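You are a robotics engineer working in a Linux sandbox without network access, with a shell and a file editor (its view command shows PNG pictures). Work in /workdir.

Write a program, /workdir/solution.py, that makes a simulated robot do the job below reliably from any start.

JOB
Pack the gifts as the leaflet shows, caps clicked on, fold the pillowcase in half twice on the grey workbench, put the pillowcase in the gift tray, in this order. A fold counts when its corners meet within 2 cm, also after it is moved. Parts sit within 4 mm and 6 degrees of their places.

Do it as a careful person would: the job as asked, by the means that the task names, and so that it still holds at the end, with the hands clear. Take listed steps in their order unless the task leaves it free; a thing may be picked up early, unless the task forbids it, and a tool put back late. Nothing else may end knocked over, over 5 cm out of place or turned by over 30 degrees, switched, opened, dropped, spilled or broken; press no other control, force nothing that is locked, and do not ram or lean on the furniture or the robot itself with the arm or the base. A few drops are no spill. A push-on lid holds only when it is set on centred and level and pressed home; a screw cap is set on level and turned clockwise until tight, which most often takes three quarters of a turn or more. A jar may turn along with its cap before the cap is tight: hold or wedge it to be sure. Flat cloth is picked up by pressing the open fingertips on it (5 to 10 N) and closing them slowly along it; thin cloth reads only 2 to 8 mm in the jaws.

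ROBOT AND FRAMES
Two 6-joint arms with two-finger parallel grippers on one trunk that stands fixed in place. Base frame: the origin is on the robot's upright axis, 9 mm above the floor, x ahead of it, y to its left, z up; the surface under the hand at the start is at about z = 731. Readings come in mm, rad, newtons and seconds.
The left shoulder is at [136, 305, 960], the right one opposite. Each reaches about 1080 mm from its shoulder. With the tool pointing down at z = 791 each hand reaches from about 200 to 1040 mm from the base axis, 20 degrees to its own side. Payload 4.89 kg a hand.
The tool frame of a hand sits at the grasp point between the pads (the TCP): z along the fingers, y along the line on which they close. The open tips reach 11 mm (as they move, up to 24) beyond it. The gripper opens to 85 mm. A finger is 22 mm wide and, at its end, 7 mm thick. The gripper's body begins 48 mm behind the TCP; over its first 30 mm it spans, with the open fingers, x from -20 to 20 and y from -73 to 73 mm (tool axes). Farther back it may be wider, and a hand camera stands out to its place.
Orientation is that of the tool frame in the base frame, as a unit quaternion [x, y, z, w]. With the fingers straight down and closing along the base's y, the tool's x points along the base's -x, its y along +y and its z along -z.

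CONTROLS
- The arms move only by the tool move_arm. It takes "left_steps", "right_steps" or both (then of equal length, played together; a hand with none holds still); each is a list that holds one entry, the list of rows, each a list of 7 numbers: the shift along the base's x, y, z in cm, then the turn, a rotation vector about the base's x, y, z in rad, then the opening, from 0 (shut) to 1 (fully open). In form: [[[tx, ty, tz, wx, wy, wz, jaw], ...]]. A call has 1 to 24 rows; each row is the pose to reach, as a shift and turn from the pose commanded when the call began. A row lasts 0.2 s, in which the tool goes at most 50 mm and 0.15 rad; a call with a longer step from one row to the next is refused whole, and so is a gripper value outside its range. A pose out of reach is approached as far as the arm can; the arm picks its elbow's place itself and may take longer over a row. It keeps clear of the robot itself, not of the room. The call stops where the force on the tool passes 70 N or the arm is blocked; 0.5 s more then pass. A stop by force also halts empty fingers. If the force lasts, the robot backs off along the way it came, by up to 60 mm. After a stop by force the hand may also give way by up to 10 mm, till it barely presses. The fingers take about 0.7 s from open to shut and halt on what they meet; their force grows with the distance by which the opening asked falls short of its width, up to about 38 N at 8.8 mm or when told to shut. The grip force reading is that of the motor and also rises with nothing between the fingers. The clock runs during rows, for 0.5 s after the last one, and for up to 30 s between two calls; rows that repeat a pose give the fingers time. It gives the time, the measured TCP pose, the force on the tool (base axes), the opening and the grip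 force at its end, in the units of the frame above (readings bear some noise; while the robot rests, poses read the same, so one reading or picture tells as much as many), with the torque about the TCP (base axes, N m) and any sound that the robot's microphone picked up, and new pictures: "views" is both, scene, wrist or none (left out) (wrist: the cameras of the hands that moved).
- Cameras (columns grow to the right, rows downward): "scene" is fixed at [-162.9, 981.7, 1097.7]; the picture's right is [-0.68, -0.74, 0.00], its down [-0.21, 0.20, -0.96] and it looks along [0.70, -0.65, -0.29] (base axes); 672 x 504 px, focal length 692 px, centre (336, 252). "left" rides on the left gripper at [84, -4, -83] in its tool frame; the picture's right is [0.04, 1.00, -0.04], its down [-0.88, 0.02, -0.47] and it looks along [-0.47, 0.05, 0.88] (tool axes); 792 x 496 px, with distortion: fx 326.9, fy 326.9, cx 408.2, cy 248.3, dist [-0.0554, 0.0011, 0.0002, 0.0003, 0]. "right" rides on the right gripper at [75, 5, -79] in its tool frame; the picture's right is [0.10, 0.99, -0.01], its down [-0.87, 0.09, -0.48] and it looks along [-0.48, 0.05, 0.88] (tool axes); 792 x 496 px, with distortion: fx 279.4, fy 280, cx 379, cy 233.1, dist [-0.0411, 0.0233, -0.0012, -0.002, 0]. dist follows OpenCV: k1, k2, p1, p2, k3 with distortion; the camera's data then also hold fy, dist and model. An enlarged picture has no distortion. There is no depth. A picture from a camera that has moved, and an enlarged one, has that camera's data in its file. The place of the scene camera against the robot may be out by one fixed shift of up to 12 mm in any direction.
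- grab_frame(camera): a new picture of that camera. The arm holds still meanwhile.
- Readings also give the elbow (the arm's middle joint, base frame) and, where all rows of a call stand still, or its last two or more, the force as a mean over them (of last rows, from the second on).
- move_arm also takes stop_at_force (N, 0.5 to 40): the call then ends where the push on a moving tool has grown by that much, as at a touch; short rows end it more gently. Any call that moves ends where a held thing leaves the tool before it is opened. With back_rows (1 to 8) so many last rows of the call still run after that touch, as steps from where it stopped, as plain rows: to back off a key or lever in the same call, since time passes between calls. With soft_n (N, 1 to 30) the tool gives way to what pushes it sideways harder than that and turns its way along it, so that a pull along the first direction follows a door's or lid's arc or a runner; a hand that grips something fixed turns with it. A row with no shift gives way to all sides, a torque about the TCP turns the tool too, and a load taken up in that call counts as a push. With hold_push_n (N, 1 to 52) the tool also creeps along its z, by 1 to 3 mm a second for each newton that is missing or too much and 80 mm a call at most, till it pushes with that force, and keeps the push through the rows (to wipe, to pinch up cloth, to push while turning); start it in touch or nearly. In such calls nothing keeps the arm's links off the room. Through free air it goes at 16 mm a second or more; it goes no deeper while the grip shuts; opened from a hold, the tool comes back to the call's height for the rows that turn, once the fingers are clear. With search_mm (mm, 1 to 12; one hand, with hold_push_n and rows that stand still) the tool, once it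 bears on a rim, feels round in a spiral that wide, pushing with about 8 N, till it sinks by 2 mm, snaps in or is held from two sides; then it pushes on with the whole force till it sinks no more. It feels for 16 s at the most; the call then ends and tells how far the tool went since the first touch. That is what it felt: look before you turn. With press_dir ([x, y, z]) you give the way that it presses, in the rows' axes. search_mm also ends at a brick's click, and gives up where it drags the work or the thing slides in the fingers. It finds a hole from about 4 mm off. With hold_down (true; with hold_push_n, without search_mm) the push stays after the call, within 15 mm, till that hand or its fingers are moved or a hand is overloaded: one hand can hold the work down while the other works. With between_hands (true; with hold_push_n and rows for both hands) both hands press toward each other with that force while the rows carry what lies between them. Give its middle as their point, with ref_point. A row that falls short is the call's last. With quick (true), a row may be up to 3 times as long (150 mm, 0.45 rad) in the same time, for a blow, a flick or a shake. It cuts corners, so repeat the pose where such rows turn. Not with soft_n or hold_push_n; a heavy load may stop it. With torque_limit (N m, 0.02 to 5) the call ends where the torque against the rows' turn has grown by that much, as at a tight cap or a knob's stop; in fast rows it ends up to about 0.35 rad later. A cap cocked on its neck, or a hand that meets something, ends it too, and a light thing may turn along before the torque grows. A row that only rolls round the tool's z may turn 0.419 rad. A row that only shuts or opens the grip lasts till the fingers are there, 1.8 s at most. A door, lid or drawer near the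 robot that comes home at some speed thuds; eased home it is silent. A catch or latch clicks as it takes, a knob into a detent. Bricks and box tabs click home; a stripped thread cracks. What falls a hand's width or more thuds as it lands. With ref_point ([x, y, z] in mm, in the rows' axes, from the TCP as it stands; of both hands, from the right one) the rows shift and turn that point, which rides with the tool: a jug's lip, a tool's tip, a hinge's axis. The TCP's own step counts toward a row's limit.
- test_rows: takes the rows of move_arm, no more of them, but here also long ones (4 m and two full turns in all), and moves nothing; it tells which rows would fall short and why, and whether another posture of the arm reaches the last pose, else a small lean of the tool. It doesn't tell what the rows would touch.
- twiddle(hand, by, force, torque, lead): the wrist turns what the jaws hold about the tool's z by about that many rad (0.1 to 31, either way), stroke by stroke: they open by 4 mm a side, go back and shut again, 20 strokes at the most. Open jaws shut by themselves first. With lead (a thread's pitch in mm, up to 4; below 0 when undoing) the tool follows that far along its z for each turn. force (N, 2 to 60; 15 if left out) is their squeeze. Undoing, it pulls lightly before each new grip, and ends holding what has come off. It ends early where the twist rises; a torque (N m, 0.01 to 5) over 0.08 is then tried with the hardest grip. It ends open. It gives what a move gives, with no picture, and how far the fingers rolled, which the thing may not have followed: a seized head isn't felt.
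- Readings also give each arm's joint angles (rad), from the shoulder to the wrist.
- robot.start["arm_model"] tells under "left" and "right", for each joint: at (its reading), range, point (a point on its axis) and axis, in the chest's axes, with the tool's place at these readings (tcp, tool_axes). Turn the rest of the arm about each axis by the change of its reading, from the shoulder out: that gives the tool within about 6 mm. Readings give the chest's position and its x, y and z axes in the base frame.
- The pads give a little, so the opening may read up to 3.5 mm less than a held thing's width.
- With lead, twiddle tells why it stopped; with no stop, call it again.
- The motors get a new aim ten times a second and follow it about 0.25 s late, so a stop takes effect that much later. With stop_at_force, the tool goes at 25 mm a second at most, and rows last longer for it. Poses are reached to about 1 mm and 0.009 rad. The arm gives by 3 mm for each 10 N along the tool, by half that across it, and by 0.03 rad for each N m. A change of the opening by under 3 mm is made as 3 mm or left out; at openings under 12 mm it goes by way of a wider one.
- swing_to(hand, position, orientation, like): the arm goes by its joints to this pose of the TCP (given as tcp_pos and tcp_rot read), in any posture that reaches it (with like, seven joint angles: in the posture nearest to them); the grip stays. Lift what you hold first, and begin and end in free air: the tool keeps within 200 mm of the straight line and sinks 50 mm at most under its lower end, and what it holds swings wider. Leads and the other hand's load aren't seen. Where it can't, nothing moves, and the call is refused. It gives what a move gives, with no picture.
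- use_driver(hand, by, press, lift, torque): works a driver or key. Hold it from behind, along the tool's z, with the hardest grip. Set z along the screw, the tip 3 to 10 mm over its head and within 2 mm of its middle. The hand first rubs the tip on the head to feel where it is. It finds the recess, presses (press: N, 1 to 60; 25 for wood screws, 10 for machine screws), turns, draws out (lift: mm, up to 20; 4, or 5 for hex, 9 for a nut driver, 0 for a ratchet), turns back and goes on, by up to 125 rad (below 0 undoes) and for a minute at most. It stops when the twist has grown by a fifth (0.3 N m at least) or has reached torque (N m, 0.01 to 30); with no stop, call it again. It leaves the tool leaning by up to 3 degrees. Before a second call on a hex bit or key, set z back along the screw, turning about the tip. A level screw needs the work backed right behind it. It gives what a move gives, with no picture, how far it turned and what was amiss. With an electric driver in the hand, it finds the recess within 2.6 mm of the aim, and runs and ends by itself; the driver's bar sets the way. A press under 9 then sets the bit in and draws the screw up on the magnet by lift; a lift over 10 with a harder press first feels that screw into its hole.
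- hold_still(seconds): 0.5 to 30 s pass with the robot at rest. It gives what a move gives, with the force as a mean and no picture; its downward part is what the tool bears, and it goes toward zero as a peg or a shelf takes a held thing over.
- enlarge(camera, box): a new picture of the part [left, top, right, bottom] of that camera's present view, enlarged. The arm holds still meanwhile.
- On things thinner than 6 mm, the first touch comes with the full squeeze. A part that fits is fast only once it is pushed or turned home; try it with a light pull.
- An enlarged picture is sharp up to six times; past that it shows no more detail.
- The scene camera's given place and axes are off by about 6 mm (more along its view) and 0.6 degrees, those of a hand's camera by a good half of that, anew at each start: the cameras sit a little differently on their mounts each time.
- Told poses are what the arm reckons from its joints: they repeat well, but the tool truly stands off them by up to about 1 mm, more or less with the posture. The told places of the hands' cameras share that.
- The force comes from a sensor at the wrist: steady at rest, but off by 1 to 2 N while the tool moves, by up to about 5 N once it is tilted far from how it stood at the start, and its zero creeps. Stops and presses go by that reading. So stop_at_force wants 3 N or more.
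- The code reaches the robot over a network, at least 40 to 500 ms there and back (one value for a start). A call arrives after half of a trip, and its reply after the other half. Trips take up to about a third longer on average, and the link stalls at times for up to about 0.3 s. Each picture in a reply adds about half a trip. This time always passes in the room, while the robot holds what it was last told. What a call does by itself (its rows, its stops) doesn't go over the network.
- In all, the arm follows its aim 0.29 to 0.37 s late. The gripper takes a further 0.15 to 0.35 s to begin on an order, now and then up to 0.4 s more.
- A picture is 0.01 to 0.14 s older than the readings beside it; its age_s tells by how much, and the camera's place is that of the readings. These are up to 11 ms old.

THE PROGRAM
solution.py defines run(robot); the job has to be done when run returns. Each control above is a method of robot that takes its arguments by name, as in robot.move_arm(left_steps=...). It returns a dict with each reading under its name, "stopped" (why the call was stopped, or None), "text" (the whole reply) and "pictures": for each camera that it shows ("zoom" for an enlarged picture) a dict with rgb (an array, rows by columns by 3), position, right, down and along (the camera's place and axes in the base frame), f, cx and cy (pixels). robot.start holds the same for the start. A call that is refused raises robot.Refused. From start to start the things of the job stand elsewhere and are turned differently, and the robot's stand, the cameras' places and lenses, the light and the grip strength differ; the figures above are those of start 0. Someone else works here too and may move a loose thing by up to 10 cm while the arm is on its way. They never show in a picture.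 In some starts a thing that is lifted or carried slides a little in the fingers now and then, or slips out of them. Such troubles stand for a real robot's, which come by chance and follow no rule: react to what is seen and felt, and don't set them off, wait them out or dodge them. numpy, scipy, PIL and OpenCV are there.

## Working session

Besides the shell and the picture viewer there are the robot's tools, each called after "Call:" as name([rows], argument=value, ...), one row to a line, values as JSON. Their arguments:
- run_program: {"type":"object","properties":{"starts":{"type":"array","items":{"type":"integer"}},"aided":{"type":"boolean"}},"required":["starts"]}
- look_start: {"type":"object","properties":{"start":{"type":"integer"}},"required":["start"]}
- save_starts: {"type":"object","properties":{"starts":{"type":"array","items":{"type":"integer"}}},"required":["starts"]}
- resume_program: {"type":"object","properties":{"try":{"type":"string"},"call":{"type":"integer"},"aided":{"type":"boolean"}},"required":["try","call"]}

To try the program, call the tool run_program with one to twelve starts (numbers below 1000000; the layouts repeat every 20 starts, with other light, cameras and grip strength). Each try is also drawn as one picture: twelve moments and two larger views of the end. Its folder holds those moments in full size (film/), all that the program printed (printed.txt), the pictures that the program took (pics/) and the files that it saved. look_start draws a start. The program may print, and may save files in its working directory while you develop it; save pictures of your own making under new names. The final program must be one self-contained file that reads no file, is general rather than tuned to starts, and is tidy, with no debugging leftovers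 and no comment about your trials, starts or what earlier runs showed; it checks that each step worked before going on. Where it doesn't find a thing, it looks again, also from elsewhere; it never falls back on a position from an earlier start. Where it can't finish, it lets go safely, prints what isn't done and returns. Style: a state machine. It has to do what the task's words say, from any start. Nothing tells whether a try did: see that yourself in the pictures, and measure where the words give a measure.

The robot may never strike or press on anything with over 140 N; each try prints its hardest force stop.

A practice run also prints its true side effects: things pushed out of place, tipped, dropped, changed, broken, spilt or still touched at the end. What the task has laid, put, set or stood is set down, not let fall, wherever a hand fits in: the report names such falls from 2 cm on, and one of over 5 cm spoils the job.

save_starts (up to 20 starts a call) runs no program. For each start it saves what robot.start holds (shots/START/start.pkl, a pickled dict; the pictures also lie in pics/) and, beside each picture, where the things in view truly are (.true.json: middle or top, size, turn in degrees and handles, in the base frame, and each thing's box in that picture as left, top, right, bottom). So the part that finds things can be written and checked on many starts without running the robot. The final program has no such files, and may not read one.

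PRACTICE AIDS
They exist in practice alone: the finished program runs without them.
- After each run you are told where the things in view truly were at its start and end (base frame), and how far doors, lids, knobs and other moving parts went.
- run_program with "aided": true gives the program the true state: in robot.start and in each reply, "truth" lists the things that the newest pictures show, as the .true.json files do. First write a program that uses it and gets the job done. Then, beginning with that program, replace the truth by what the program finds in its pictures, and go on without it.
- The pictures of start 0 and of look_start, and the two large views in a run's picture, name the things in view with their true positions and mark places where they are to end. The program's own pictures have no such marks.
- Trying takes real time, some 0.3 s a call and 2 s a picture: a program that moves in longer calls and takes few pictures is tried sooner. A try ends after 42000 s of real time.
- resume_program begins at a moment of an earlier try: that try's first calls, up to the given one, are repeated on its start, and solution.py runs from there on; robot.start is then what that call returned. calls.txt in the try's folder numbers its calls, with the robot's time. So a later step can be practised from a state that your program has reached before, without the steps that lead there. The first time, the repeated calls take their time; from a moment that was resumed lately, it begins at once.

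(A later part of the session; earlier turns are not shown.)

```bash
cd /workdir && ls runs | grep -E "^02[0-3]" | tr '\n' ' '; ls runs/023_start0/pics | tr '\n' ' '; grep CL runs/023_start*/log.txt | cut -c1-220; cat mont.py
```

```text
020_start0 020_start12 020_start14 020_start2 020_start7 020_start9 021_start0 021_start1028 021_start1068 021_start1088 021_start1148 021_start1168 021_start14 021_start16 021_start17 021_start18 021_start2 021_start3 022_start0 022_start1028 022_start1068 022_start1088 022_start12 022_start14 022_start16 022_start17 022_start18 022_start2 022_start7 022_start9 023_start0 023_start1028 023_start1068 023_start1088 023_start16 023_start17 023_start18 023_start9 000_left.json 000_left.png 000_right.json 000_right.png 000_scene.json 000_scene.png 012_right.json 012_right.png 014_left.json 014_left.png 015_right.json 015_right.png 021_left.json 021_left.png 021_right.json 021_right.png 027_right.json 027_right.png 036_zoom.json 036_zoom.png 040_zoom.json 040_zoom.png 043_right.json 043_right.png 049_right.json 049_right.png runs/023_start0/log.txt:CL ((14, 4, 23, 152, -2), (85, 25, 20))
runs/023_start0/log.txt:CL f2 L 5 D 8 [4.3, 3.1] (-119 -2 1) (-119 -12 1) (-98 -3 1) (-104 1 4) top 51 open 0.25 d03 15 d12 22 max 22
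runs/023_start0/log.txt:CL pinch 11.3 (-32 4 1) (-33 -7 1) (-11 2 1) (-19 4 4) top 53 open 0.19 d03 13 d12 23 max 23
runs/023_start0/log.txt:CL hang 10.9 (-12 2 -29) (-7 -8 -32) (-5 -1 -14) (-20 2 -6) top 36 open 0.11 d03 24 d12 19 max 30
runs/023_start0/log.txt:CL down (-31 2 3) (-32 -11 1) (-11 -4 3) (-19 3 10) top 47 open 0.16 d03 13 d12 21 max 21
runs/023_start0/log.txt:CL tray (-46 1 1) (-46 -11 1) (-4 -8 2) (-40 3 6) top 37 open 0.19 d03 8 d12 42 max 43
runs/023_start1028/log.txt:CL ((14, 4, 23, 152, -2), (65, 25, 15))
runs/023_start1028/log.txt:CL f2 L 3 D 9 [7.6, 3.2] (-120 -4 3) (-116 5 0) (-109 10 0) (-106 -1 7) top 32 open 0.27 d03 14 d12 8 max 18
runs/023_start1028/log.txt:CL pinch 8.0 (-32 -8 3) (-29 1 3) (-26 7 0) (-17 -6 5) top 34 open 0.22 d03 14 d12 7 max 16
runs/023_start1028/log.txt:CL hang 7.6 (-21 -7 -24) (-20 0 -25) (-14 9 -25) (-15 -6 -10) top 25 open 0.13 d03 15 d12 11 max 21
runs/023_start1028/log.txt:CL down (-31 -9 3) (-30 0 1) (0 -5 1) (-19 -7 5) top 36 open 0.2 d03 12 d12 30 max 30
runs/023_start1028/log.txt:CL tray (-58 -9 3) (-55 -1 1) (-24 -4 1) (-47 -6 6) top 34 open 0.24 d03 12 d12 31 max 33
runs/023_start1068/log.txt:CL ((14, 4, 23, 152, 1), (75, 25, 15))
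runs/023_start1068/log.txt:CL f2 L -4 D -10 [11.2, 6.7] (-138 -10 1) (-117 -9 1) (-109 0 0) (-126 -9 5) top 35 open 0.27 d03 12 d12 12 max 30
runs/023_start1068/log.txt:CL pinch 8.3 (-31 -1 0) (-13 -1 1) (-11 3 0) (-20 -4 3) top 37 open 0.21 d03 11 d12 5 max 20
runs/023_start1068/log.txt:CL hang 7.0 (-20 -1 -25) (-9 -4 -15) (-7 1 -13) (-13 -6 -15) top 31 open 0.12 d03 12 d12 5 max 17
runs/023_start1068/log.txt:CL down (-27 -4 1) (-15 -8 2) (-11 -10 2) (-19 -5 4) top 42 open 0.19 d03 9 d12 4 max 17
runs/023_start1068/log.txt:CL tray (-44 0 1) (-20 -3 1) (-18 -11 1) (-37 0 3) top 39 open 0.21 d03 7 d12 8 max 28
runs/023_start1088/log.txt:CL ((14, 2, 30, 165, 0), (75, 40, 15))
runs/023_start1088/log.txt:CL f2 L -16 D -12 [3.9, 3.9] (-132 -22 0) (-114 -7 0) (-101 4 0) (-122 -18 5) top 30 open 0.28 d03 12 d12 17 max 40
runs/023_start1088/log.txt:CL pinch 7.6 (-31 -11 0) (-16 1 1) (-8 12 0) (-20 -7 5) top 42 open 0.2 d03 13 d12 13 max 32
runs/023_start1088/log.txt:CL hang 7.6 (-17 -10 -27) (-9 2 -13) (-4 13 -9) (-15 -9 -12) top 37 open 0.11 d03 15 d12 12 max 31
runs/023_start1088/log.txt:CL down (-28 -16 1) (-16 -2 4) (-11 1 3) (-19 -8 5) top 49 open 0.18 d03 12 d12 6 max 24
runs/023_start1088/log.txt:CL tray (-57 -19 1) (-46 -6 4) (-39 -2 1) (-49 -12 7) top 36 open 0.21 d03 12 d12 7 max 24
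runs/023_start16/log.txt:CL ((14, 4, 23, 152, -2), (75, 25, 15))
runs/023_start16/log.txt:CL f2 L 1 D 13 [7.2, 3.5] (-120 -3 4) (-115 5 2) (-111 9 1) (-110 -1 8) top 34 open 0.27 d03 10 d12 5 max 15
runs/023_start16/log.txt:CL pinch 8.0 (-31 -6 4) (-29 1 3) (-26 5 1) (-17 -5 6) top 41 open 0.21 d03 13 d12 5 max 14
runs/023_start16/log.txt:CL hang 7.5 (-21 -5 -25) (-15 0 -28) (-13 5 -27) (-14 -6 -12) top 28 open 0.14 d03 14 d12 5 max 18
runs/023_start16/log.txt:CL down (-30 -7 3) (-28 0 2) (-26 4 1) (-17 -5 5) top 40 open 0.2 d03 13 d12 5 max 13
runs/023_start16/log.txt:CL tray (-47 0 4) (-45 6 2) (-43 9 1) (-42 0 6) top 31 open 0.25 d03 5 d12 4 max 10
runs/023_start17/log.txt:CL ((14, 4, 23, 152, 1), (75, 40, 15))
runs/023_start17/log.txt:CL f2 L -5 D -9 [12.9, 3.7] (-137 -10 1) (-121 -11 1) (-112 -1 1) (-123 -7 7) top 37 open 0.28 d03 15 d12 13 max 26
runs/023_start17/log.txt:CL pinch 13.9 (-32 -1 1) (-16 -6 1) (-7 4 1) (-23 -1 5) top 39 open 0.2 d03 10 d12 13 max 26
runs/023_start17/log.txt:CL hang 12.9 (-11 0 -24) (-5 -3 -17) (-22 51 -187) (-12 -1 -12) top 31 open 0.14 d03 12 d12 179 max 182
runs/023_start17/log.txt:CL down (-28 -6 1) (-17 -13 1) (-91 -44 1) (-18 -3 4) top 44 open 0.25 d03 11 d12 80 max 84
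runs/023_start17/log.txt:CL tray (-34 -5 1) (-17 -13 2) (-91 -44 1) (-32 -1 7) top 47 open 0.26 d03 7 d12 80 max 80
runs/023_start18/log.txt:CL ((14, 2, 30, 165, 0), (85, 25, 20))
runs/023_start18/log.txt:CL f2 L -3 D -8 [4.3, 5.1] (-149 -23 0) (-119 -15 0) (-106 -4 0) (-119 -10 3) top 36 open 0.29 d03 32 d12 17 max 47
runs/023_start18/log.txt:CL pinch 10.9 (-47 -4 5) (-22 -2 0) (-12 5 0) (-20 2 3) top 38 open 0.21 d03 27 d12 12 max 36
runs/023_start18/log.txt:CL hang 7.4 (-10 -1 -49) (-3 3 -27) (-4 20 -19) (-9 2 -18) top 29 open 0.11 d03 31 d12 18 max 37
runs/023_start18/log.txt:CL down (-45 -20 7) (-20 -12 7) (-19 -1 1) (-19 -1 7) top 46 open 0.17 d03 32 d12 12 max 32
runs/023_start18/log.txt:CL tray (-54 -23 1) (-22 -14 5) (-25 -1 1) (-28 4 2) top 45 open 0.19 d03 36 d12 13 max 36
runs/023_start9/log.txt:CL ((14, 4, 23, 152, -2), (75, 40, 15))
runs/023_start9/log.txt:CL f2 L -5 D 7 [4.2, 3.0] (-118 3 2) (-113 8 1) (-105 11 1) (-108 1 8) top 38 open 0.28 d03 11 d12 7 max 14
runs/023_start9/log.txt:CL pinch 6.5 (-31 -4 3) (-30 -1 2) (-25 2 1) (-20 -8 6) top 40 open 0.2 d03 11 d12 5 max 12
runs/023_start9/log.txt:CL hang 6.5 (-18 -4 -24) (-14 -4 -29) (-12 0 -29) (-14 -8 -11) top 30 open 0.13 d03 14 d12 4 max 19
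runs/023_start9/log.txt:CL down (-29 -6 4) (-30 -5 2) (-29 -3 1) (-18 -10 7) top 42 open 0.19 d03 12 d12 3 max 14
runs/023_start9/log.txt:CL tray (-59 -6 3) (-57 -5 1) (-51 -1 1) (-50 -8 8) top 35 open 0.24 d03 10 d12 7 max 10
import sys,cv2,numpy as np
def mont(files,out,cols=3,scale=1.0,label=True):
    ims=[]
    for f in files:
        im=cv2.imread(f) if isinstance(f,str) else f
        if scale!=1: im=cv2.resize(im,None,fx=scale,fy=scale,interpolation=cv2.INTER_AREA if scale<1 else cv2.INTER_CUBIC)
        if label and isinstance(f,str): cv2.putText(im,f[-34:],(3,14),0,0.45,(0,255,255),1)
        ims.append(im)
    h=max(i.shape[0] for i in ims);w=max(i.shape[1] for i in ims)
    rows=(len(ims)+cols-1)//cols
    M=np.zeros((rows*h,cols*w,3),np.uint8)
    for k,i in enumerate(ims):
        M[k//cols*h:k//cols*h+i.shape[0],k%cols*w:k%cols*w+i.shape[1]]=i
    cv2.imwrite(out,M)
if __name__=='__main__':
    mont(sys.argv[4:],sys.argv[1],int(sys.argv[2]),float(sys.argv[3]))
```

View /workdir/runs/023_start0/film.png

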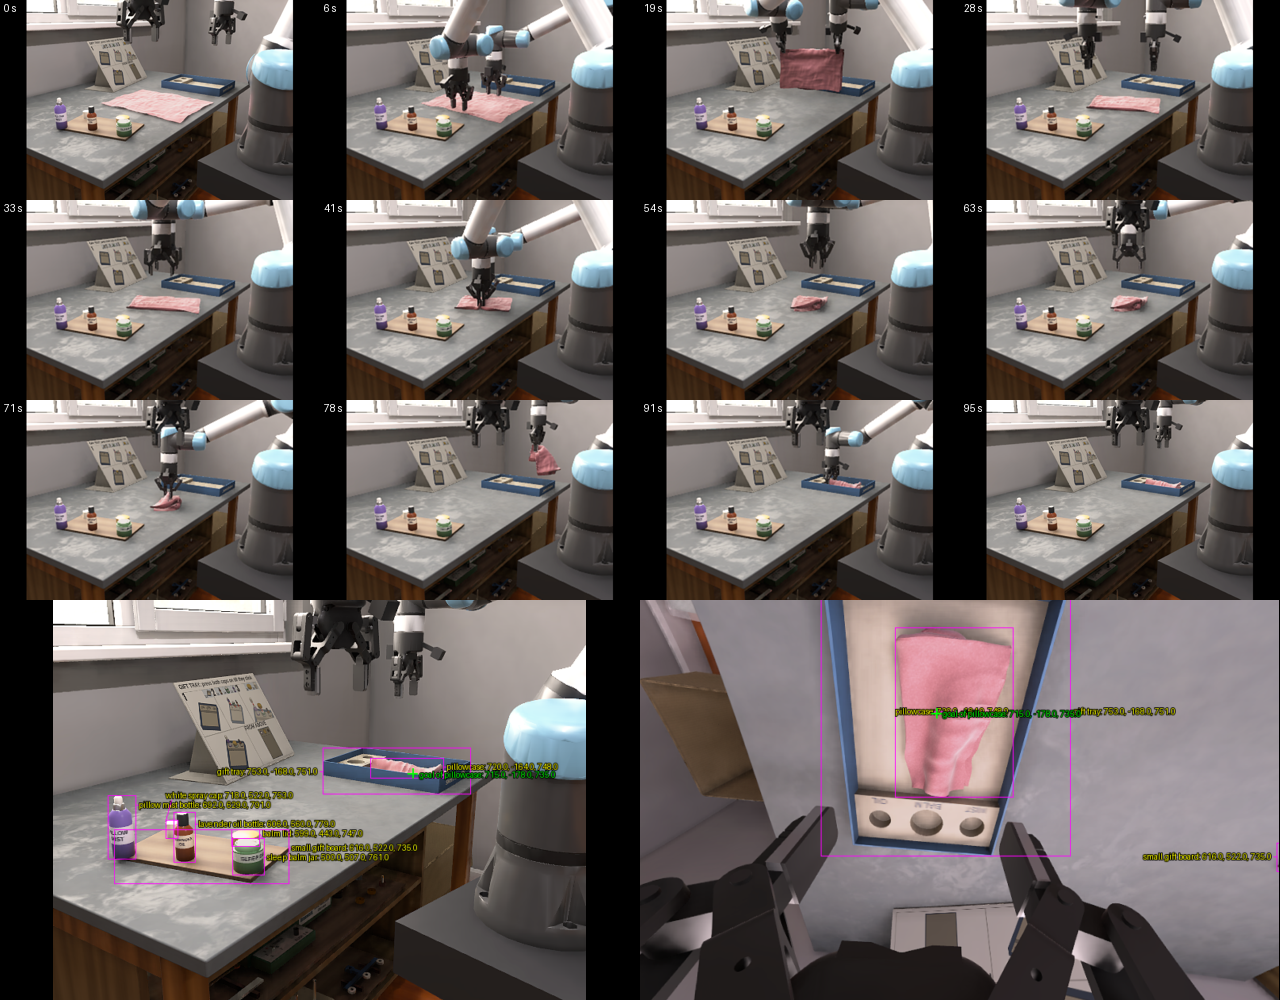

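```bash
cd /workdir && python3 mont.py v/a.jpg 3 0.62 runs/023_start{0,9,16}/pics/014_left.png runs/023_start{0,9,16}/pics/015_right.png runs/023_start{0,9,16}/pics/021_left.png runs/023_start{0,9,16}/pics/021_right.png runs/023_start{0,9,16}/pics/027_right.png
```

```text
(no output)
```

View /workdir/v/a.jpg

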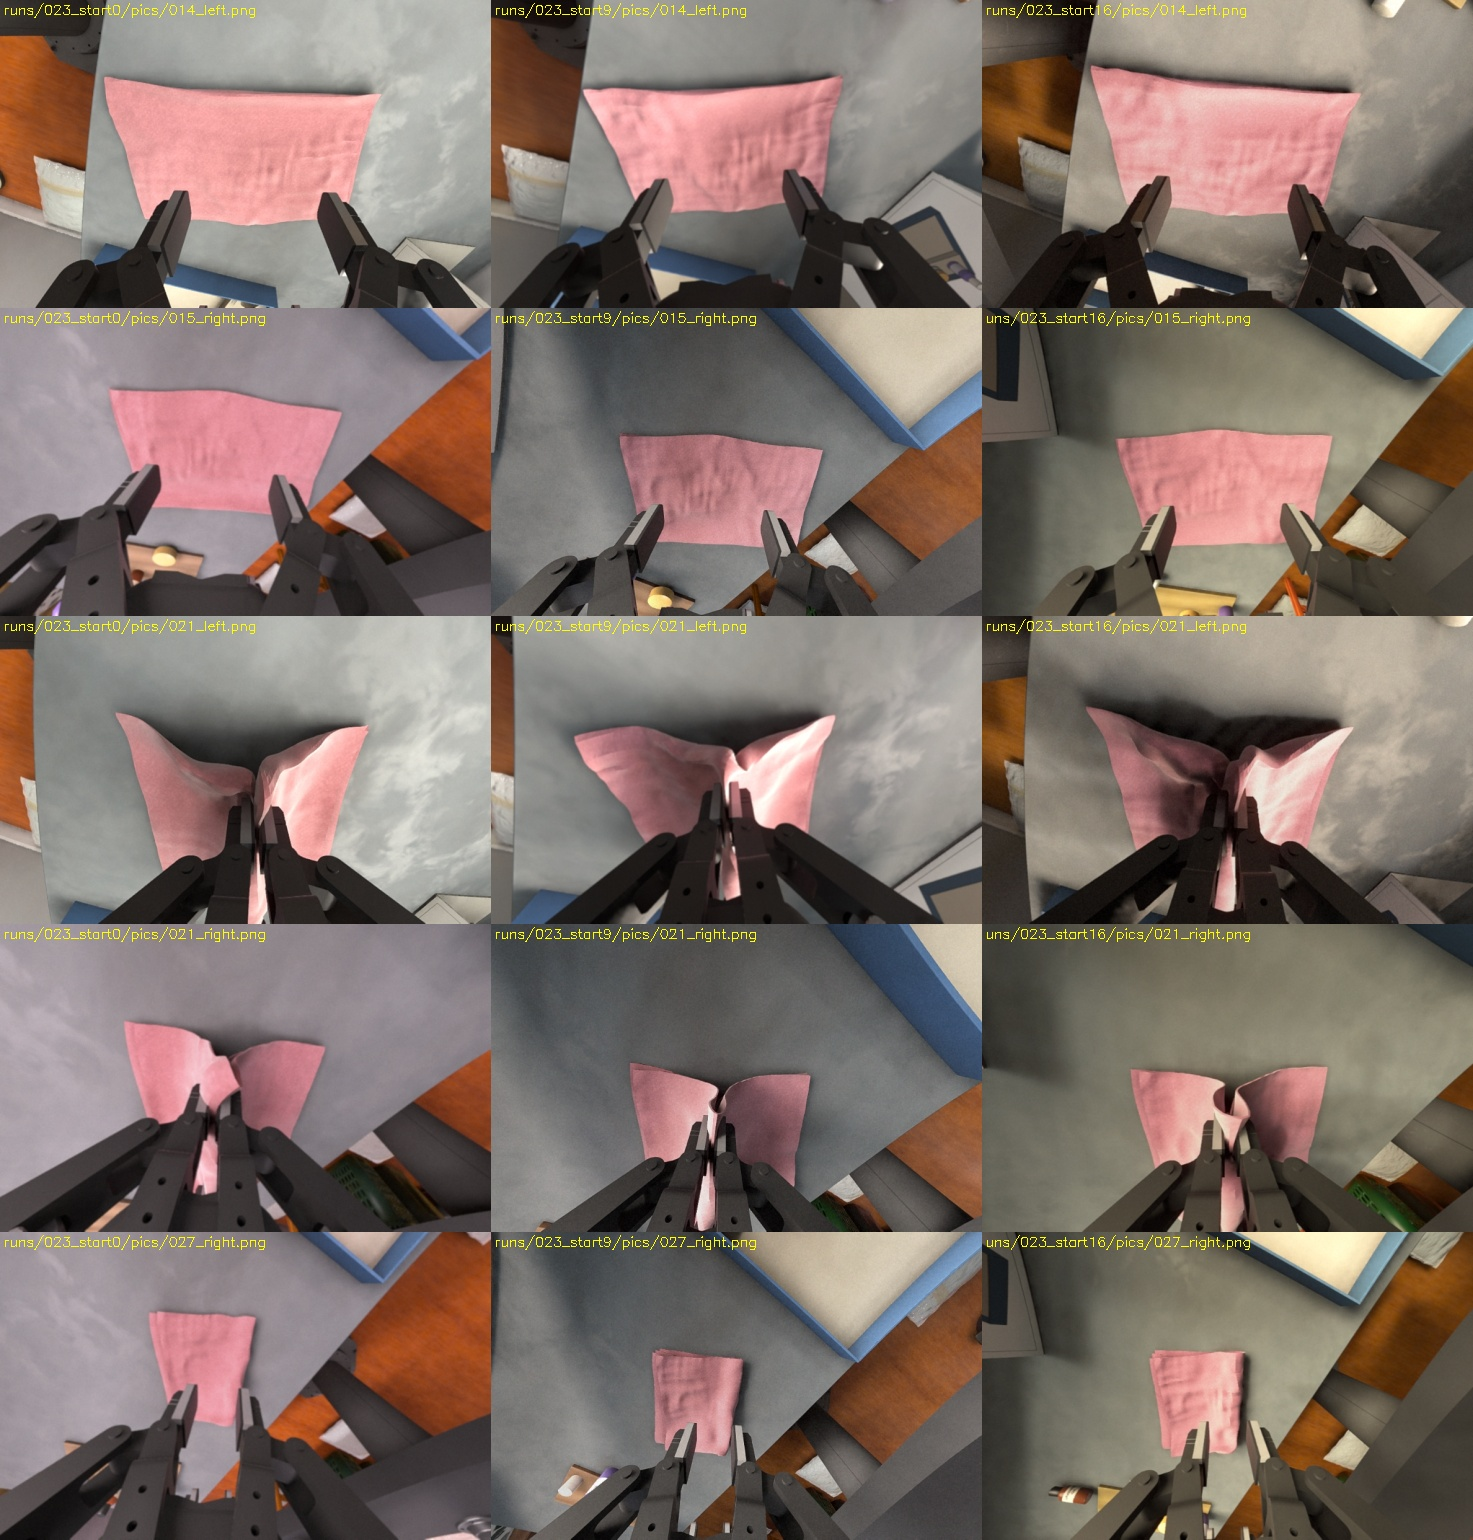

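```bash
cd /workdir && ls; ls runs | cut -c1-3 | sort | uniq -c | tr '\n' ' '; cat dev/h_cloth.py; echo ------; cat dev/h_c2.py; echo -----; cat dev/h_c3.py; ls *.md notes* 2>/dev/null
```

```text
build.sh
dev
exp
last.sh
mont.py
pics
runs
shots
solution.py
src
start0
sum.py
tr.sh
v
      1 003       1 004       1 005       3 006       6 007       6 008       6 009       6 010       3 011       6 012      12 014       8 015      12 016      12 017      12 018       1 019       6 020      12 021      12 022       8 023      10 024      10 025       2 026       6 027       3 028       2 029      10 030       8 031 def run(robot):
    spy=Spy(robot); rig=Rig(spy); T=spy.truth
    zt=T['grey workbench_top']['top'][2]; C=spy.corners(); c=at_height(C.mean(0),zt); a=bearing(C[2]+C[3]-C[0]-C[1])
    plan,m=first_fold_plan(rig,c,a,403,302); log('CL plan',round(m),round(np.degrees(wrap(plan.end.angle-plan.start.angle))))
    rig.travel(plan.pinch.poses(c+UP*100,plan.start.angle,48),zt+250)
    gather(rig,plan.pinch,plan.start,48,8,1); drape_cloth(rig,plan)
    t=plan.end.angle+np.pi/2; o=plan.end.point-heading(plan.end.angle)*201
    spy.rep('f1',o,t,plan.end.point-heading(plan.end.angle)*100,200)
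    C=spy.corners(); A,B=(C[0]+C[3])/2,(C[1]+C[2])/2
    if A[0]>B[0]: A,B=B,A
    t=bearing(A-B); mid=at_height((A+B)/2,zt)-heading(t)*2
    plan=second_fold_plan(mid,t,201.5+5)
    rig.travel(plan.pinch.poses(mid+UP*100,t,75),zt+170)
    gather(rig,plan.pinch,plan.start,75,6,6); J=[[rig.opening(h) for h in plan.pinch.hands]]
    for _ in range(2):
        if rig.opening('right')<6: break
        rig.play(plan.pinch.paths([(mid+UP*10,t,45)])); gather(rig,plan.pinch,plan.start,45,6,3); J.append([rig.opening(h) for h in plan.pinch.hands])
    log('CL jaws',J)
    drape_cloth(rig,plan); end=plan.end.point
    spy.rep('f2',end,t,end-heading(t)*30-heading(t+np.pi/2)*100)
    rig.travel({'left':Step(np.array([380,430,zt+300.]),pointing_down(0),85)},zt+200)
    def spine_line():
        C=spy.corners(); return Line(at_height(C.mean(0),zt)+heading(t)*(142+8-35),t)
    P=spine_pinch(); L=spine_line()
    rig.travel(P.poses(L.point+UP*100,t,70),zt+170)
    gather(rig,P,L,70,8,4,-35); L=Line(L.point-heading(t)*35,t)
    drape_cloth(rig,FoldPlan(P,L,L,Drape(140,140,182,.5)))
    spy.rep('settle %.1f'%0,L.point,t,L.point-heading(t)*30-heading(t+np.pi/2)*100); spy.grab_frame(camera='right')
    L=spine_line()
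    rig.travel(P.poses(L.point+UP*100,t,70),zt+170)
    gather(rig,P,L,70,8,4,-35); L=Line(L.point-heading(t)*35,t)
    tr=T['gift tray_top']; ta=np.radians(tr['yaw']); ta=a+wrap(4*(ta-a))/4+np.pi/2
    o=np.array(tr['top']); E=Line(o+heading(ta)*22+heading(ta+np.pi/2)*100,ta)
    drape_cloth(rig,FoldPlan(P,L,E,Drape(195,125,115,.5)))
    log('CL tray size',tr['size'])
    rig.travel({'right':Step(o+UP*260-heading(ta-np.pi/2)*30,pointing_down(ta-np.pi/2),85)},zt+200)
    spy.rep('tray',o,ta,cam='right')
------
def run(robot):
    spy=Spy(robot); rig=Rig(spy); k=start_number(robot)
    V={16:('lump',-.5,80,70),0:('lump',-.5,80,70),14:('lump',-.5,65,55),17:('lump',0,80,70),2:('lump',0,80,70),18:('lump',-.25,80,70),
       1028:('corner',0,32,85),1068:('corner',0,45,70),1088:('corner',1,45,60),1148:('edge',1,55,60),1168:('edge',0,50,70),3:('side',1,45,60)}[k]
    log('CL',V)
    zt,t,a=two_folds(spy,rig)
    for cyc in range(2):
        C=at_height(spy.corners().mean(0),zt); d=heading(t-np.pi/2)
        if V[0]=='lump':
            w=V[3]; P=Pinch({'right':(-V[2],1)}); L=Line(C+heading(t)*(150-w/2),t)
            rig.travel(P.poses(L.point+UP*100,t,w),zt+170)
            gather(rig,P,L,w,8,4,-w/2); L=Line(L.point-heading(t)*w/2,t)
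            plan=FoldPlan(P,L,Line(L.point+heading(t)*20,t),Drape(130,125,140,V[1],.5))
            rig.play(P.paths(hang_frames(plan.start,plan.end,plan.drape)),stride=25)
            if not cyc: spy.rep('hang %.1f'%rig.opening('right'),L.point-heading(t)*120,t,rig.aim['right'].pos-UP*80)
            rig.play(P.paths(lay_frames(plan.end,plan.drape)),stride=25)
            rig.play(P.paths(leave_frames(plan.end,plan.drape,28,25,LOOK_HEIGHT)))
            spy.rep('laid',plan.end.point,t,cam='right')
        else:
            w=V[3]
            if V[0]=='corner': out=-unit(heading(t)*151+d*201); g=C+unit(heading(t)+d)*V[2]; H=230
            elif V[0]=='edge': out=-d; g=C+heading(t)*V[2]+d*(w/2+8 if V[1] else 25); H=200
            else: out=-heading(t); g=C+d*V[2]+heading(t)*(w/2+8); H=180
            ang=bearing(out)+(0 if V[1] else np.pi/2)
            side=1 if np.cos(ang-np.pi/2-.5)>0 else -1
            P=Pinch({'right':(0,side)}); L=Line(g,ang)
            rig.travel(P.poses(g+UP*100,ang,w),zt+170)
            gather(rig,P,L,w,8,4)
            if not cyc: spy.rep('pinch %.1f'%rig.opening('right'),C,t,g,110)
            r0=P.poses(g,ang)['right'].rot
            def st(p,tilt,j=0):
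                r=Rotation.from_rotvec(np.cross(UP,out)*tilt)*r0; return Step(p-r.apply(UP*TIP),r,j)
            beg=g-out*H*.9+UP*H; end=g+UP*10
            rig.play({'right':[st(g+UP*10+(beg-end)*s,0) for s in np.linspace(0,1,12)]})
            if not cyc: spy.rep('hang %.1f'%rig.opening('right'),beg,t,beg-UP*90,180)
            rig.play({'right':[st(beg+(end-beg)*s,.6*s) for s in np.linspace(0,1,17)]})
            rig.play({'right':[st(end+UP*8,.6,40)]*3+[st(end+UP*20+out*25,.6,40),st(end+UP*170-out*60,0,85)]})
            spy.rep('laid',C,t,cam='right')
-----
def fold1(spy,rig):
    T=spy.truth
    zt=T['grey workbench_top']['top'][2]; C=spy.corners(); c=at_height(C.mean(0),zt); a=bearing(C[2]+C[3]-C[0]-C[1])
    plan,m=first_fold_plan(rig,c,a,403,302); log('plan',round(m),round(np.degrees(wrap(plan.end.angle-plan.start.angle))))
    rig.travel(plan.pinch.poses(c+UP*100,plan.start.angle,48),zt+250)
    gather(rig,plan.pinch,plan.start,48,8,1); drape_cloth(rig,plan)
    spy.grab_frame(camera='right')
    return zt,a
def strip_line(spy,zt,off=-2):
    C=spy.corners(); A,B=(C[0]+C[3])/2,(C[1]+C[2])/2
    if A[0]>B[0]: A,B=B,A
    t=bearing(A-B); return at_height((A+B)/2,zt)+heading(t)*off,t
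def run(robot):
    spy=Spy(robot); rig=Rig(spy); k=start_number(robot)
    V={16:(6,6,35,175,(90,85,1)),0:(10,6,35,175,(90,70,1)),14:(14,4,35,175,(70,85,1)),17:(10,2,35,175,(70,70,1)),2:(10,4,22,150,(90,85,0)),18:(6,4,22,150,(70,70,0)),
       7:(10,4,35,175,(50,85,1)),9:(14,4,35,175,(50,70,1)),12:(10,4,50,190,(100,85,1)),1028:(10,4,50,190,(80,60,1)),1068:(14,4,22,150,(80,78,1)),1088:(6,2,35,175,(50,78,0))}[k]
    log('CL',V); F,n,a0,b0,(ta,tw,rev)=V
    zt,a=fold1(spy,rig)
    for trial in range(4):
        mid,t=strip_line(spy,zt)
        plan=second_fold_plan(mid,t,206.5); P=Pinch({'right':(-a0,1),'left':(-b0,-1)}); plan=plan._replace(pinch=P)
        rig.travel(P.poses(mid+UP*100,t,75),zt+100)
        spy.rep('flat',mid,t,cam='left')
        gather(rig,P,plan.start,75,F,n); J=[rig.opening(h) for h in P.hands]
        rig.play(P.paths([(mid+UP*55,t)]),stride=15,views='wrist')
        spy.rep('pleat %s %s'%(J,[rig.opening(h) for h in P.hands]),mid,t,mid-heading(t+np.pi/2)*100+UP*20,170)
        C=spy.corners()-mid; v=heading(t+np.pi/2); L=(C[0]+C[3]-C[1]-C[2])@v/2; D=C.sum(0)@heading(t)/2
        log('CL   L %.0f D %.0f'%(L,D))
        if trial==3 or (trial>0 and abs(L)<5 and abs(D)<8 and rig.opening('right')<7): break
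        spread(rig,P,plan.start,75,6,2); rig.play(P.paths([(mid+UP*100,t,75)])); spy.grab_frame(camera='right')
    rig.play(P.paths(hang_frames(plan.start,plan.end,plan.drape)),stride=25)
    rig.play(P.paths(lay_frames(plan.end,plan.drape)),stride=25)
    rig.play(P.paths(leave_frames(plan.end,plan.drape,28,25,LOOK_HEIGHT)))
    spy.rep('f2',plan.end.point,t,cam='right')
    rig.travel({'left':Step(np.array([380,430,zt+300.]),pointing_down(0),85)},zt+200)
    for cyc in range(2):
        C=at_height(spy.corners().mean(0),zt)
        P=Pinch({'right':(-ta,1)}); L=Line(C+heading(t)*70,t)
        rig.travel(P.poses(L.point+UP*100,t,tw),zt+120)
        gather(rig,P,L,tw,8,3)
        E=Line(L.point+heading(t)*20,t+(.3 if cyc else -.3))
        rig.play(P.paths([(L.point+UP*110,t),(E.point+UP*110,E.angle)]),stride=20); t=E.angle
        if not cyc: spy.rep('tent %.1f'%rig.opening('right'),E.point,t,rig.aim['right'].pos-UP*60)
        if rev: spread(rig,P,E,tw,6,2)
        else: rig.play(P.paths([(E.point+UP*12,t)]+[(E.point+UP*12,t,85)]*2),stride=12)
        rig.play(P.paths([(E.point+UP*170,t,85)]))
        spy.rep('laid',E.point,t,cam='right')
```

```bash
cd /workdir && for r in 020 021 022; do grep -h CL runs/${r}_start*/log.txt | grep -E "^CL (\(|f2)" | cut -c1-170; echo; done
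```

```text
CL f2 (-117 2 2) (-113 -4 1) (-110 3 1) (-104 -2 6) top 29 open 0.27 d03 13 d12 8 max 13
CL f2 (-103 9 0) (-117 -6 3) (-144 -23 0) (-113 0 2) top 20 open 0.29 d03 13 d12 32 max 52
CL f2 (-112 -1 3) (-111 3 1) (-106 8 0) (-102 -3 7) top 29 open 0.27 d03 11 d12 7 max 13
CL f2 (-119 -7 3) (-114 -6 2) (-107 2 1) (-106 -6 6) top 34 open 0.26 d03 13 d12 9 max 15
CL f2 (-107 10 1) (-119 -2 6) (-121 -12 2) (-113 1 3) top 19 open 0.28 d03 11 d12 11 max 26
CL f2 (-113 2 1) (-123 -6 6) (-131 -12 1) (-115 -6 3) top 37 open 0.27 d03 8 d12 11 max 22

CL ('lump', -0.5, 80, 70)
CL f2 [[4.3, 3.9]] (-120 -6 3) (-110 1 2) (-103 11 1) (-108 -9 6) top 30 open 0.27 d03 12 d12 12 max 23
CL ('corner', 0, 32, 85)
CL f2 [[4.8, 4.4]] (-112 10 0) (-117 -11 1) (-110 -3 0) (-99 14 1) top 23 open 0.28 d03 13 d12 10 max 30
CL ('corner', 0, 45, 70)
CL f2 [[3.8, 3.2]] (-135 1 1) (-112 -1 2) (-106 10 0) (-122 -2 6) top 28 open 0.28 d03 14 d12 12 max 29
CL ('corner', 1, 45, 60)
CL f2 [[5.3, 3.9]] (-116 0 2) (-115 -17 2) (-108 -2 0) (-104 1 4) top 22 open 0.27 d03 11 d12 17 max 21
CL ('edge', 1, 55, 60)
CL f2 [[4.9, 3.6]] (-113 5 1) (-109 -10 2) (-102 2 0) (-101 2 5) top 28 open 0.26 d03 12 d12 14 max 15
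CL ('edge', 0, 50, 70)
CL f2 [[5.1, 4.7]] (-116 2 2) (-112 0 1) (-108 7 0) (-106 0 7) top 28 open 0.27 d03 11 d12 8 max 11
CL ('lump', -0.5, 65, 55)
CL f2 [[4.8, 8.0]] (-115 -9 3) (-112 -3 1) (-105 1 0) (-104 -9 6) top 37 open 0.26 d03 12 d12 8 max 14
CL ('lump', -0.5, 80, 70)
CL f2 [[5.2, 4.0]] (-118 7 4) (-122 -5 2) (-117 3 1) (-102 10 6) top 28 open 0.27 d03 16 d12 9 max 25
CL ('lump', 0, 80, 70)
CL f2 [[9.9, 4.4], [4.1, 6.5]] (-119 -6 6) (-101 3 2) (-95 11 1) (-106 -5 7) top 31 open 0.27 d03 12 d12 10 max 29
CL ('lump', -0.25, 80, 70)
CL f2 [[4.7, 5.1]] (-117 -2 2) (-116 -13 0) (-104 -3 0) (-105 -5 6) top 26 open 0.26 d03 13 d12 15 max 15
CL ('lump', 0, 80, 70)
CL f2 [[5.6, 5.6]] (-117 -3 2) (-116 -11 1) (-83 -3 1) (-103 -2 8) top 28 open 0.26 d03 15 d12 33 max 33
CL ('side', 1, 45, 60)
CL f2 [[4.4, 4.4]] (-118 -2 3) (-115 -9 1) (-108 -2 1) (-104 -4 6) top 32 open 0.26 d03 13 d12 9 max 13

CL (10, 6, 35, 175, (90, 70, 1))
CL f2 (-28 -29 1) (-18 -37 1) (-9 -27 1) (-12 -22 3) top 36 open 0.14 d03 17 d12 13 max 18
CL (10, 4, 50, 190, (80, 60, 1))
CL f2 (14 5 26) (9 -1 15) (17 3 6) (44 -10 26) top 42 open 0.19 d03 33 d12 12 max 37
CL (14, 4, 22, 150, (80, 78, 1))
CL f2 (-67 7 2) (-68 -3 1) (-58 13 0) (-53 0 6) top 39 open 0.26 d03 16 d12 18 max 18
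CL (6, 2, 35, 175, (50, 78, 0))
CL f2 (-16 4 3) (-18 -4 2) (-16 3 0) (-3 -3 5) top 39 open 0.19 d03 15 d12 7 max 15
CL (10, 4, 50, 190, (100, 85, 1))
CL f2 (0 11 0) (-132 -1 0) (-121 0 3) (-19 -11 2) top 39 open 0.29 d03 29 d12 11 max 132
CL (14, 4, 35, 175, (70, 85, 1))
CL f2 (-12 -6 3) (-1 -12 1) (27 23 5) (4 -5 14) top 43 open 0.21 d03 19 d12 44 max 48
CL (6, 6, 35, 175, (90, 85, 1))
CL f2 (-71 -4 3) (-70 -15 1) (-63 -9 1) (-57 -1 7) top 32 open 0.27 d03 15 d12 8 max 19
CL (10, 2, 35, 175, (70, 70, 1))
CL f2 (-101 -1 5) (-102 -5 1) (-91 6 1) (-87 2 7) top 31 open 0.27 d03 15 d12 15 max 17
CL (6, 4, 22, 150, (70, 70, 0))
CL f2 (-79 9 0) (-60 7 2) (-53 17 0) (-48 13 3) top 33 open 0.26 d03 30 d12 12 max 30
CL (10, 4, 22, 150, (90, 85, 0))
CL f2 (3 0 2) (17 -4 2) (29 7 1) (8 -3 6) top 55 open 0.16 d03 6 d12 16 max 26
CL (10, 4, 35, 175, (50, 85, 1))
CL f2 (-60 9 1) (-71 7 5) (-88 0 1) (-74 -3 2) top 31 open 0.27 d03 17 d12 18 max 29
CL (14, 4, 35, 175, (50, 70, 1))
CL f2 (-44 8 1) (-57 -3 7) (-68 -9 1) (-51 -4 3) top 35 open 0.26 d03 13 d12 13 max 28
```

```bash
cd /workdir && ls -la exp; for f in exp/*.py; do echo "== $f $(wc -l < $f)"; grep -nE "^(def |#|\"\"\")" $f | head -14 | cut -c1-140; done | head -150
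```

```text
total 184
drwxr-xr-x  2 agent agent 4096 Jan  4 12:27 .
drwxr-xr-x 10 agent agent 4096 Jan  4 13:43 ..
-rw-r--r--  1 agent agent 4707 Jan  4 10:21 base.py
-rw-r--r--  1 agent agent 1543 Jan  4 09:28 c1.py
-rw-r--r--  1 agent agent 1015 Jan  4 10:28 c10.py
-rw-r--r--  1 agent agent 1188 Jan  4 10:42 c11.py
-rw-r--r--  1 agent agent  870 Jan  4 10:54 c12.py
-rw-r--r--  1 agent agent 1831 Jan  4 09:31 c2.py
-rw-r--r--  1 agent agent 1877 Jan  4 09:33 c3.py
-rw-r--r--  1 agent agent 2227 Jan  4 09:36 c4.py
-rw-r--r--  1 agent agent 2956 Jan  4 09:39 c5.py
-rw-r--r--  1 agent agent  874 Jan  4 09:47 c6.py
-rw-r--r--  1 agent agent 2086 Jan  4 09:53 c7.py
-rw-r--r--  1 agent agent  823 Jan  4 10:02 c8.py
-rw-r--r--  1 agent agent 2375 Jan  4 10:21 c9.py
-rw-r--r--  1 agent agent 2237 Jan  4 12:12 cal1.txt
-rw-r--r--  1 agent agent 2219 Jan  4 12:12 cal2.txt
-rw-r--r--  1 agent agent 3933 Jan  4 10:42 f2.py
-rw-r--r--  1 agent agent 1730 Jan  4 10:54 f3.py
-rw-r--r--  1 agent agent 2583 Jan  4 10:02 hf.py
-rw-r--r--  1 agent agent  376 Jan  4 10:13 key.py
-rw-r--r--  1 agent agent 2300 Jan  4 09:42 kin.py
-rw-r--r--  1 agent agent  293 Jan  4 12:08 mount2000.pkl
-rw-r--r--  1 agent agent  293 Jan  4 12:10 mount2001.pkl
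-rw-r--r--  1 agent agent  293 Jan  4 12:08 mount2002.pkl
-rw-r--r--  1 agent agent  293 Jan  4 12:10 mount2003.pkl
-rw-r--r--  1 agent agent  293 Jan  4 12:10 mount2004.pkl
-rw-r--r--  1 agent agent  293 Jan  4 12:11 mount2005.pkl
-rw-r--r--  1 agent agent  293 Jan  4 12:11 mount2006.pkl
-rw-r--r--  1 agent agent  293 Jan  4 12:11 mount2007.pkl
-rw-r--r--  1 agent agent  293 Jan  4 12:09 mount2008.pkl
-rw-r--r--  1 agent agent  293 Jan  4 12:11 mount2009.pkl
-rw-r--r--  1 agent agent  293 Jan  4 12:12 mount2010.pkl
-rw-r--r--  1 agent agent  293 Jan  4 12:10 mount2011.pkl
-rw-r--r--  1 agent agent  293 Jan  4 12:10 mount2012.pkl
-rw-r--r--  1 agent agent  293 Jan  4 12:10 mount2013.pkl
-rw-r--r--  1 agent agent  293 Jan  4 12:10 mount2014.pkl
-rw-r--r--  1 agent agent  293 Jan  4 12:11 mount2015.pkl
-rw-r--r--  1 agent agent  293 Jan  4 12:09 mount2016.pkl
-rw-r--r--  1 agent agent  293 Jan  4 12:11 mount2017.pkl
-rw-r--r--  1 agent agent  293 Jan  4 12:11 mount2018.pkl
-rw-r--r--  1 agent agent  293 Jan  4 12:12 mount2019.pkl
-rw-r--r--  1 agent agent  673 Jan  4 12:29 p.txt
-rw-r--r--  1 agent agent  809 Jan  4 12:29 q.txt
-rw-r--r--  1 agent agent 1922 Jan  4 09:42 t1.py
== exp/base.py 76
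8:def down(yaw=0.0): return R.from_rotvec([0,0,yaw])*DOWN
9:def unit(v): v=np.asarray(v,float); return v/np.linalg.norm(v)
68:def cloth_report(g,tag=''):
72:def print(*a):
75:def which(g):
== exp/c1.py 32
1:def pinch(g,h,opening):
6:def run(robot):
== exp/c10.py 22
1:def run(robot):
== exp/c11.py 23
1:def run(robot):
== exp/c12.py 18
1:def run(robot):
== exp/c2.py 35
1:def pinch(g,h,opening):
4:def run(robot):
== exp/c3.py 36
1:def pinch(g,h,opening,n=3):
4:def run(robot):
== exp/c4.py 40
1:def pinch(g,h,opening,n=4,f=7):
5:def run(robot):
== exp/c5.py 59
1:def tip(w): return 24-57.15*(1-np.sqrt(1-((w/2-6)/57.15)**2))
2:def pinch(g,hs,opening,mode,zt):
21:def yaw_of(v): return np.arctan2(v[1],v[0])
22:def rz(a): return R.from_rotvec([0,0,a])
23:def hangfold(g,c,u,half_span,drop,op,mode,zt,turn,c2,sgn,lean=0.0):
47:def run(robot):
== exp/c6.py 15
1:def run(robot):
== exp/c7.py 38
1:def corners(g): return np.array(g.truth['pillowcase']['own_corners'])
2:def run(robot):
== exp/c8.py 16
1:def corners(g): return np.array(g.truth['pillowcase']['own_corners'])
2:def run(robot):
== exp/c9.py 38
1:def run(robot):
== exp/f2.py 67
1:def corners(g): return np.array(g.truth['pillowcase']['own_corners'])
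2:def rep(g,tag,o,t,at=None,half=150):
18:def seg(a,b,step):
20:def fold1(g,turn,skew=0):
25:def strip(g,zt):
47:def jaws(g,hs): return [g.last[h+'_opening'] for h in hs]
48:def hanglay(g,P,p,t,w,F,n,seq,tilt,drop,tag,ratio=1.4,low=14,fw=0,redo=True,hang=True):
== exp/f3.py 31
1:def gather(g,P,p,t,w,F,n,pin=0):
8:def lay(g,P,p,t,drop,ratio,fw,tilt,low,tag):
14:def fold2(g,zt,off,stages,F,n,offs,tilt=.5):
24:def carry(g,end,t,d,w,F,a,inset,pin,tilt,drop=140):
== exp/hf.py 48
1:def tip(w): return 24-57.15*(1-np.sqrt(1-((w/2-6)/57.15)**2))
2:def pinch(g,hs,opening,mode,zt):
21:def yaw_of(v): return np.arctan2(v[1],v[0])
22:def rz(a): return R.from_rotvec([0,0,a])
23:def hangfold(g,c,u,half_span,drop,op,mode,zt,turn,c2,sgn,pics=False,extra=0,ratio=1.25):
== exp/key.py 3
2:def variant(robot):
== exp/kin.py 39
1:def segment_gap(a0, a1, b0, b1):
38:def arms_gap(A, B):
== exp/t1.py 31
2:def load(s):
14:def yaw_of(v): return np.arctan2(v[1],v[0])
15:def pair(c,u,span,z,tilt=0):
```

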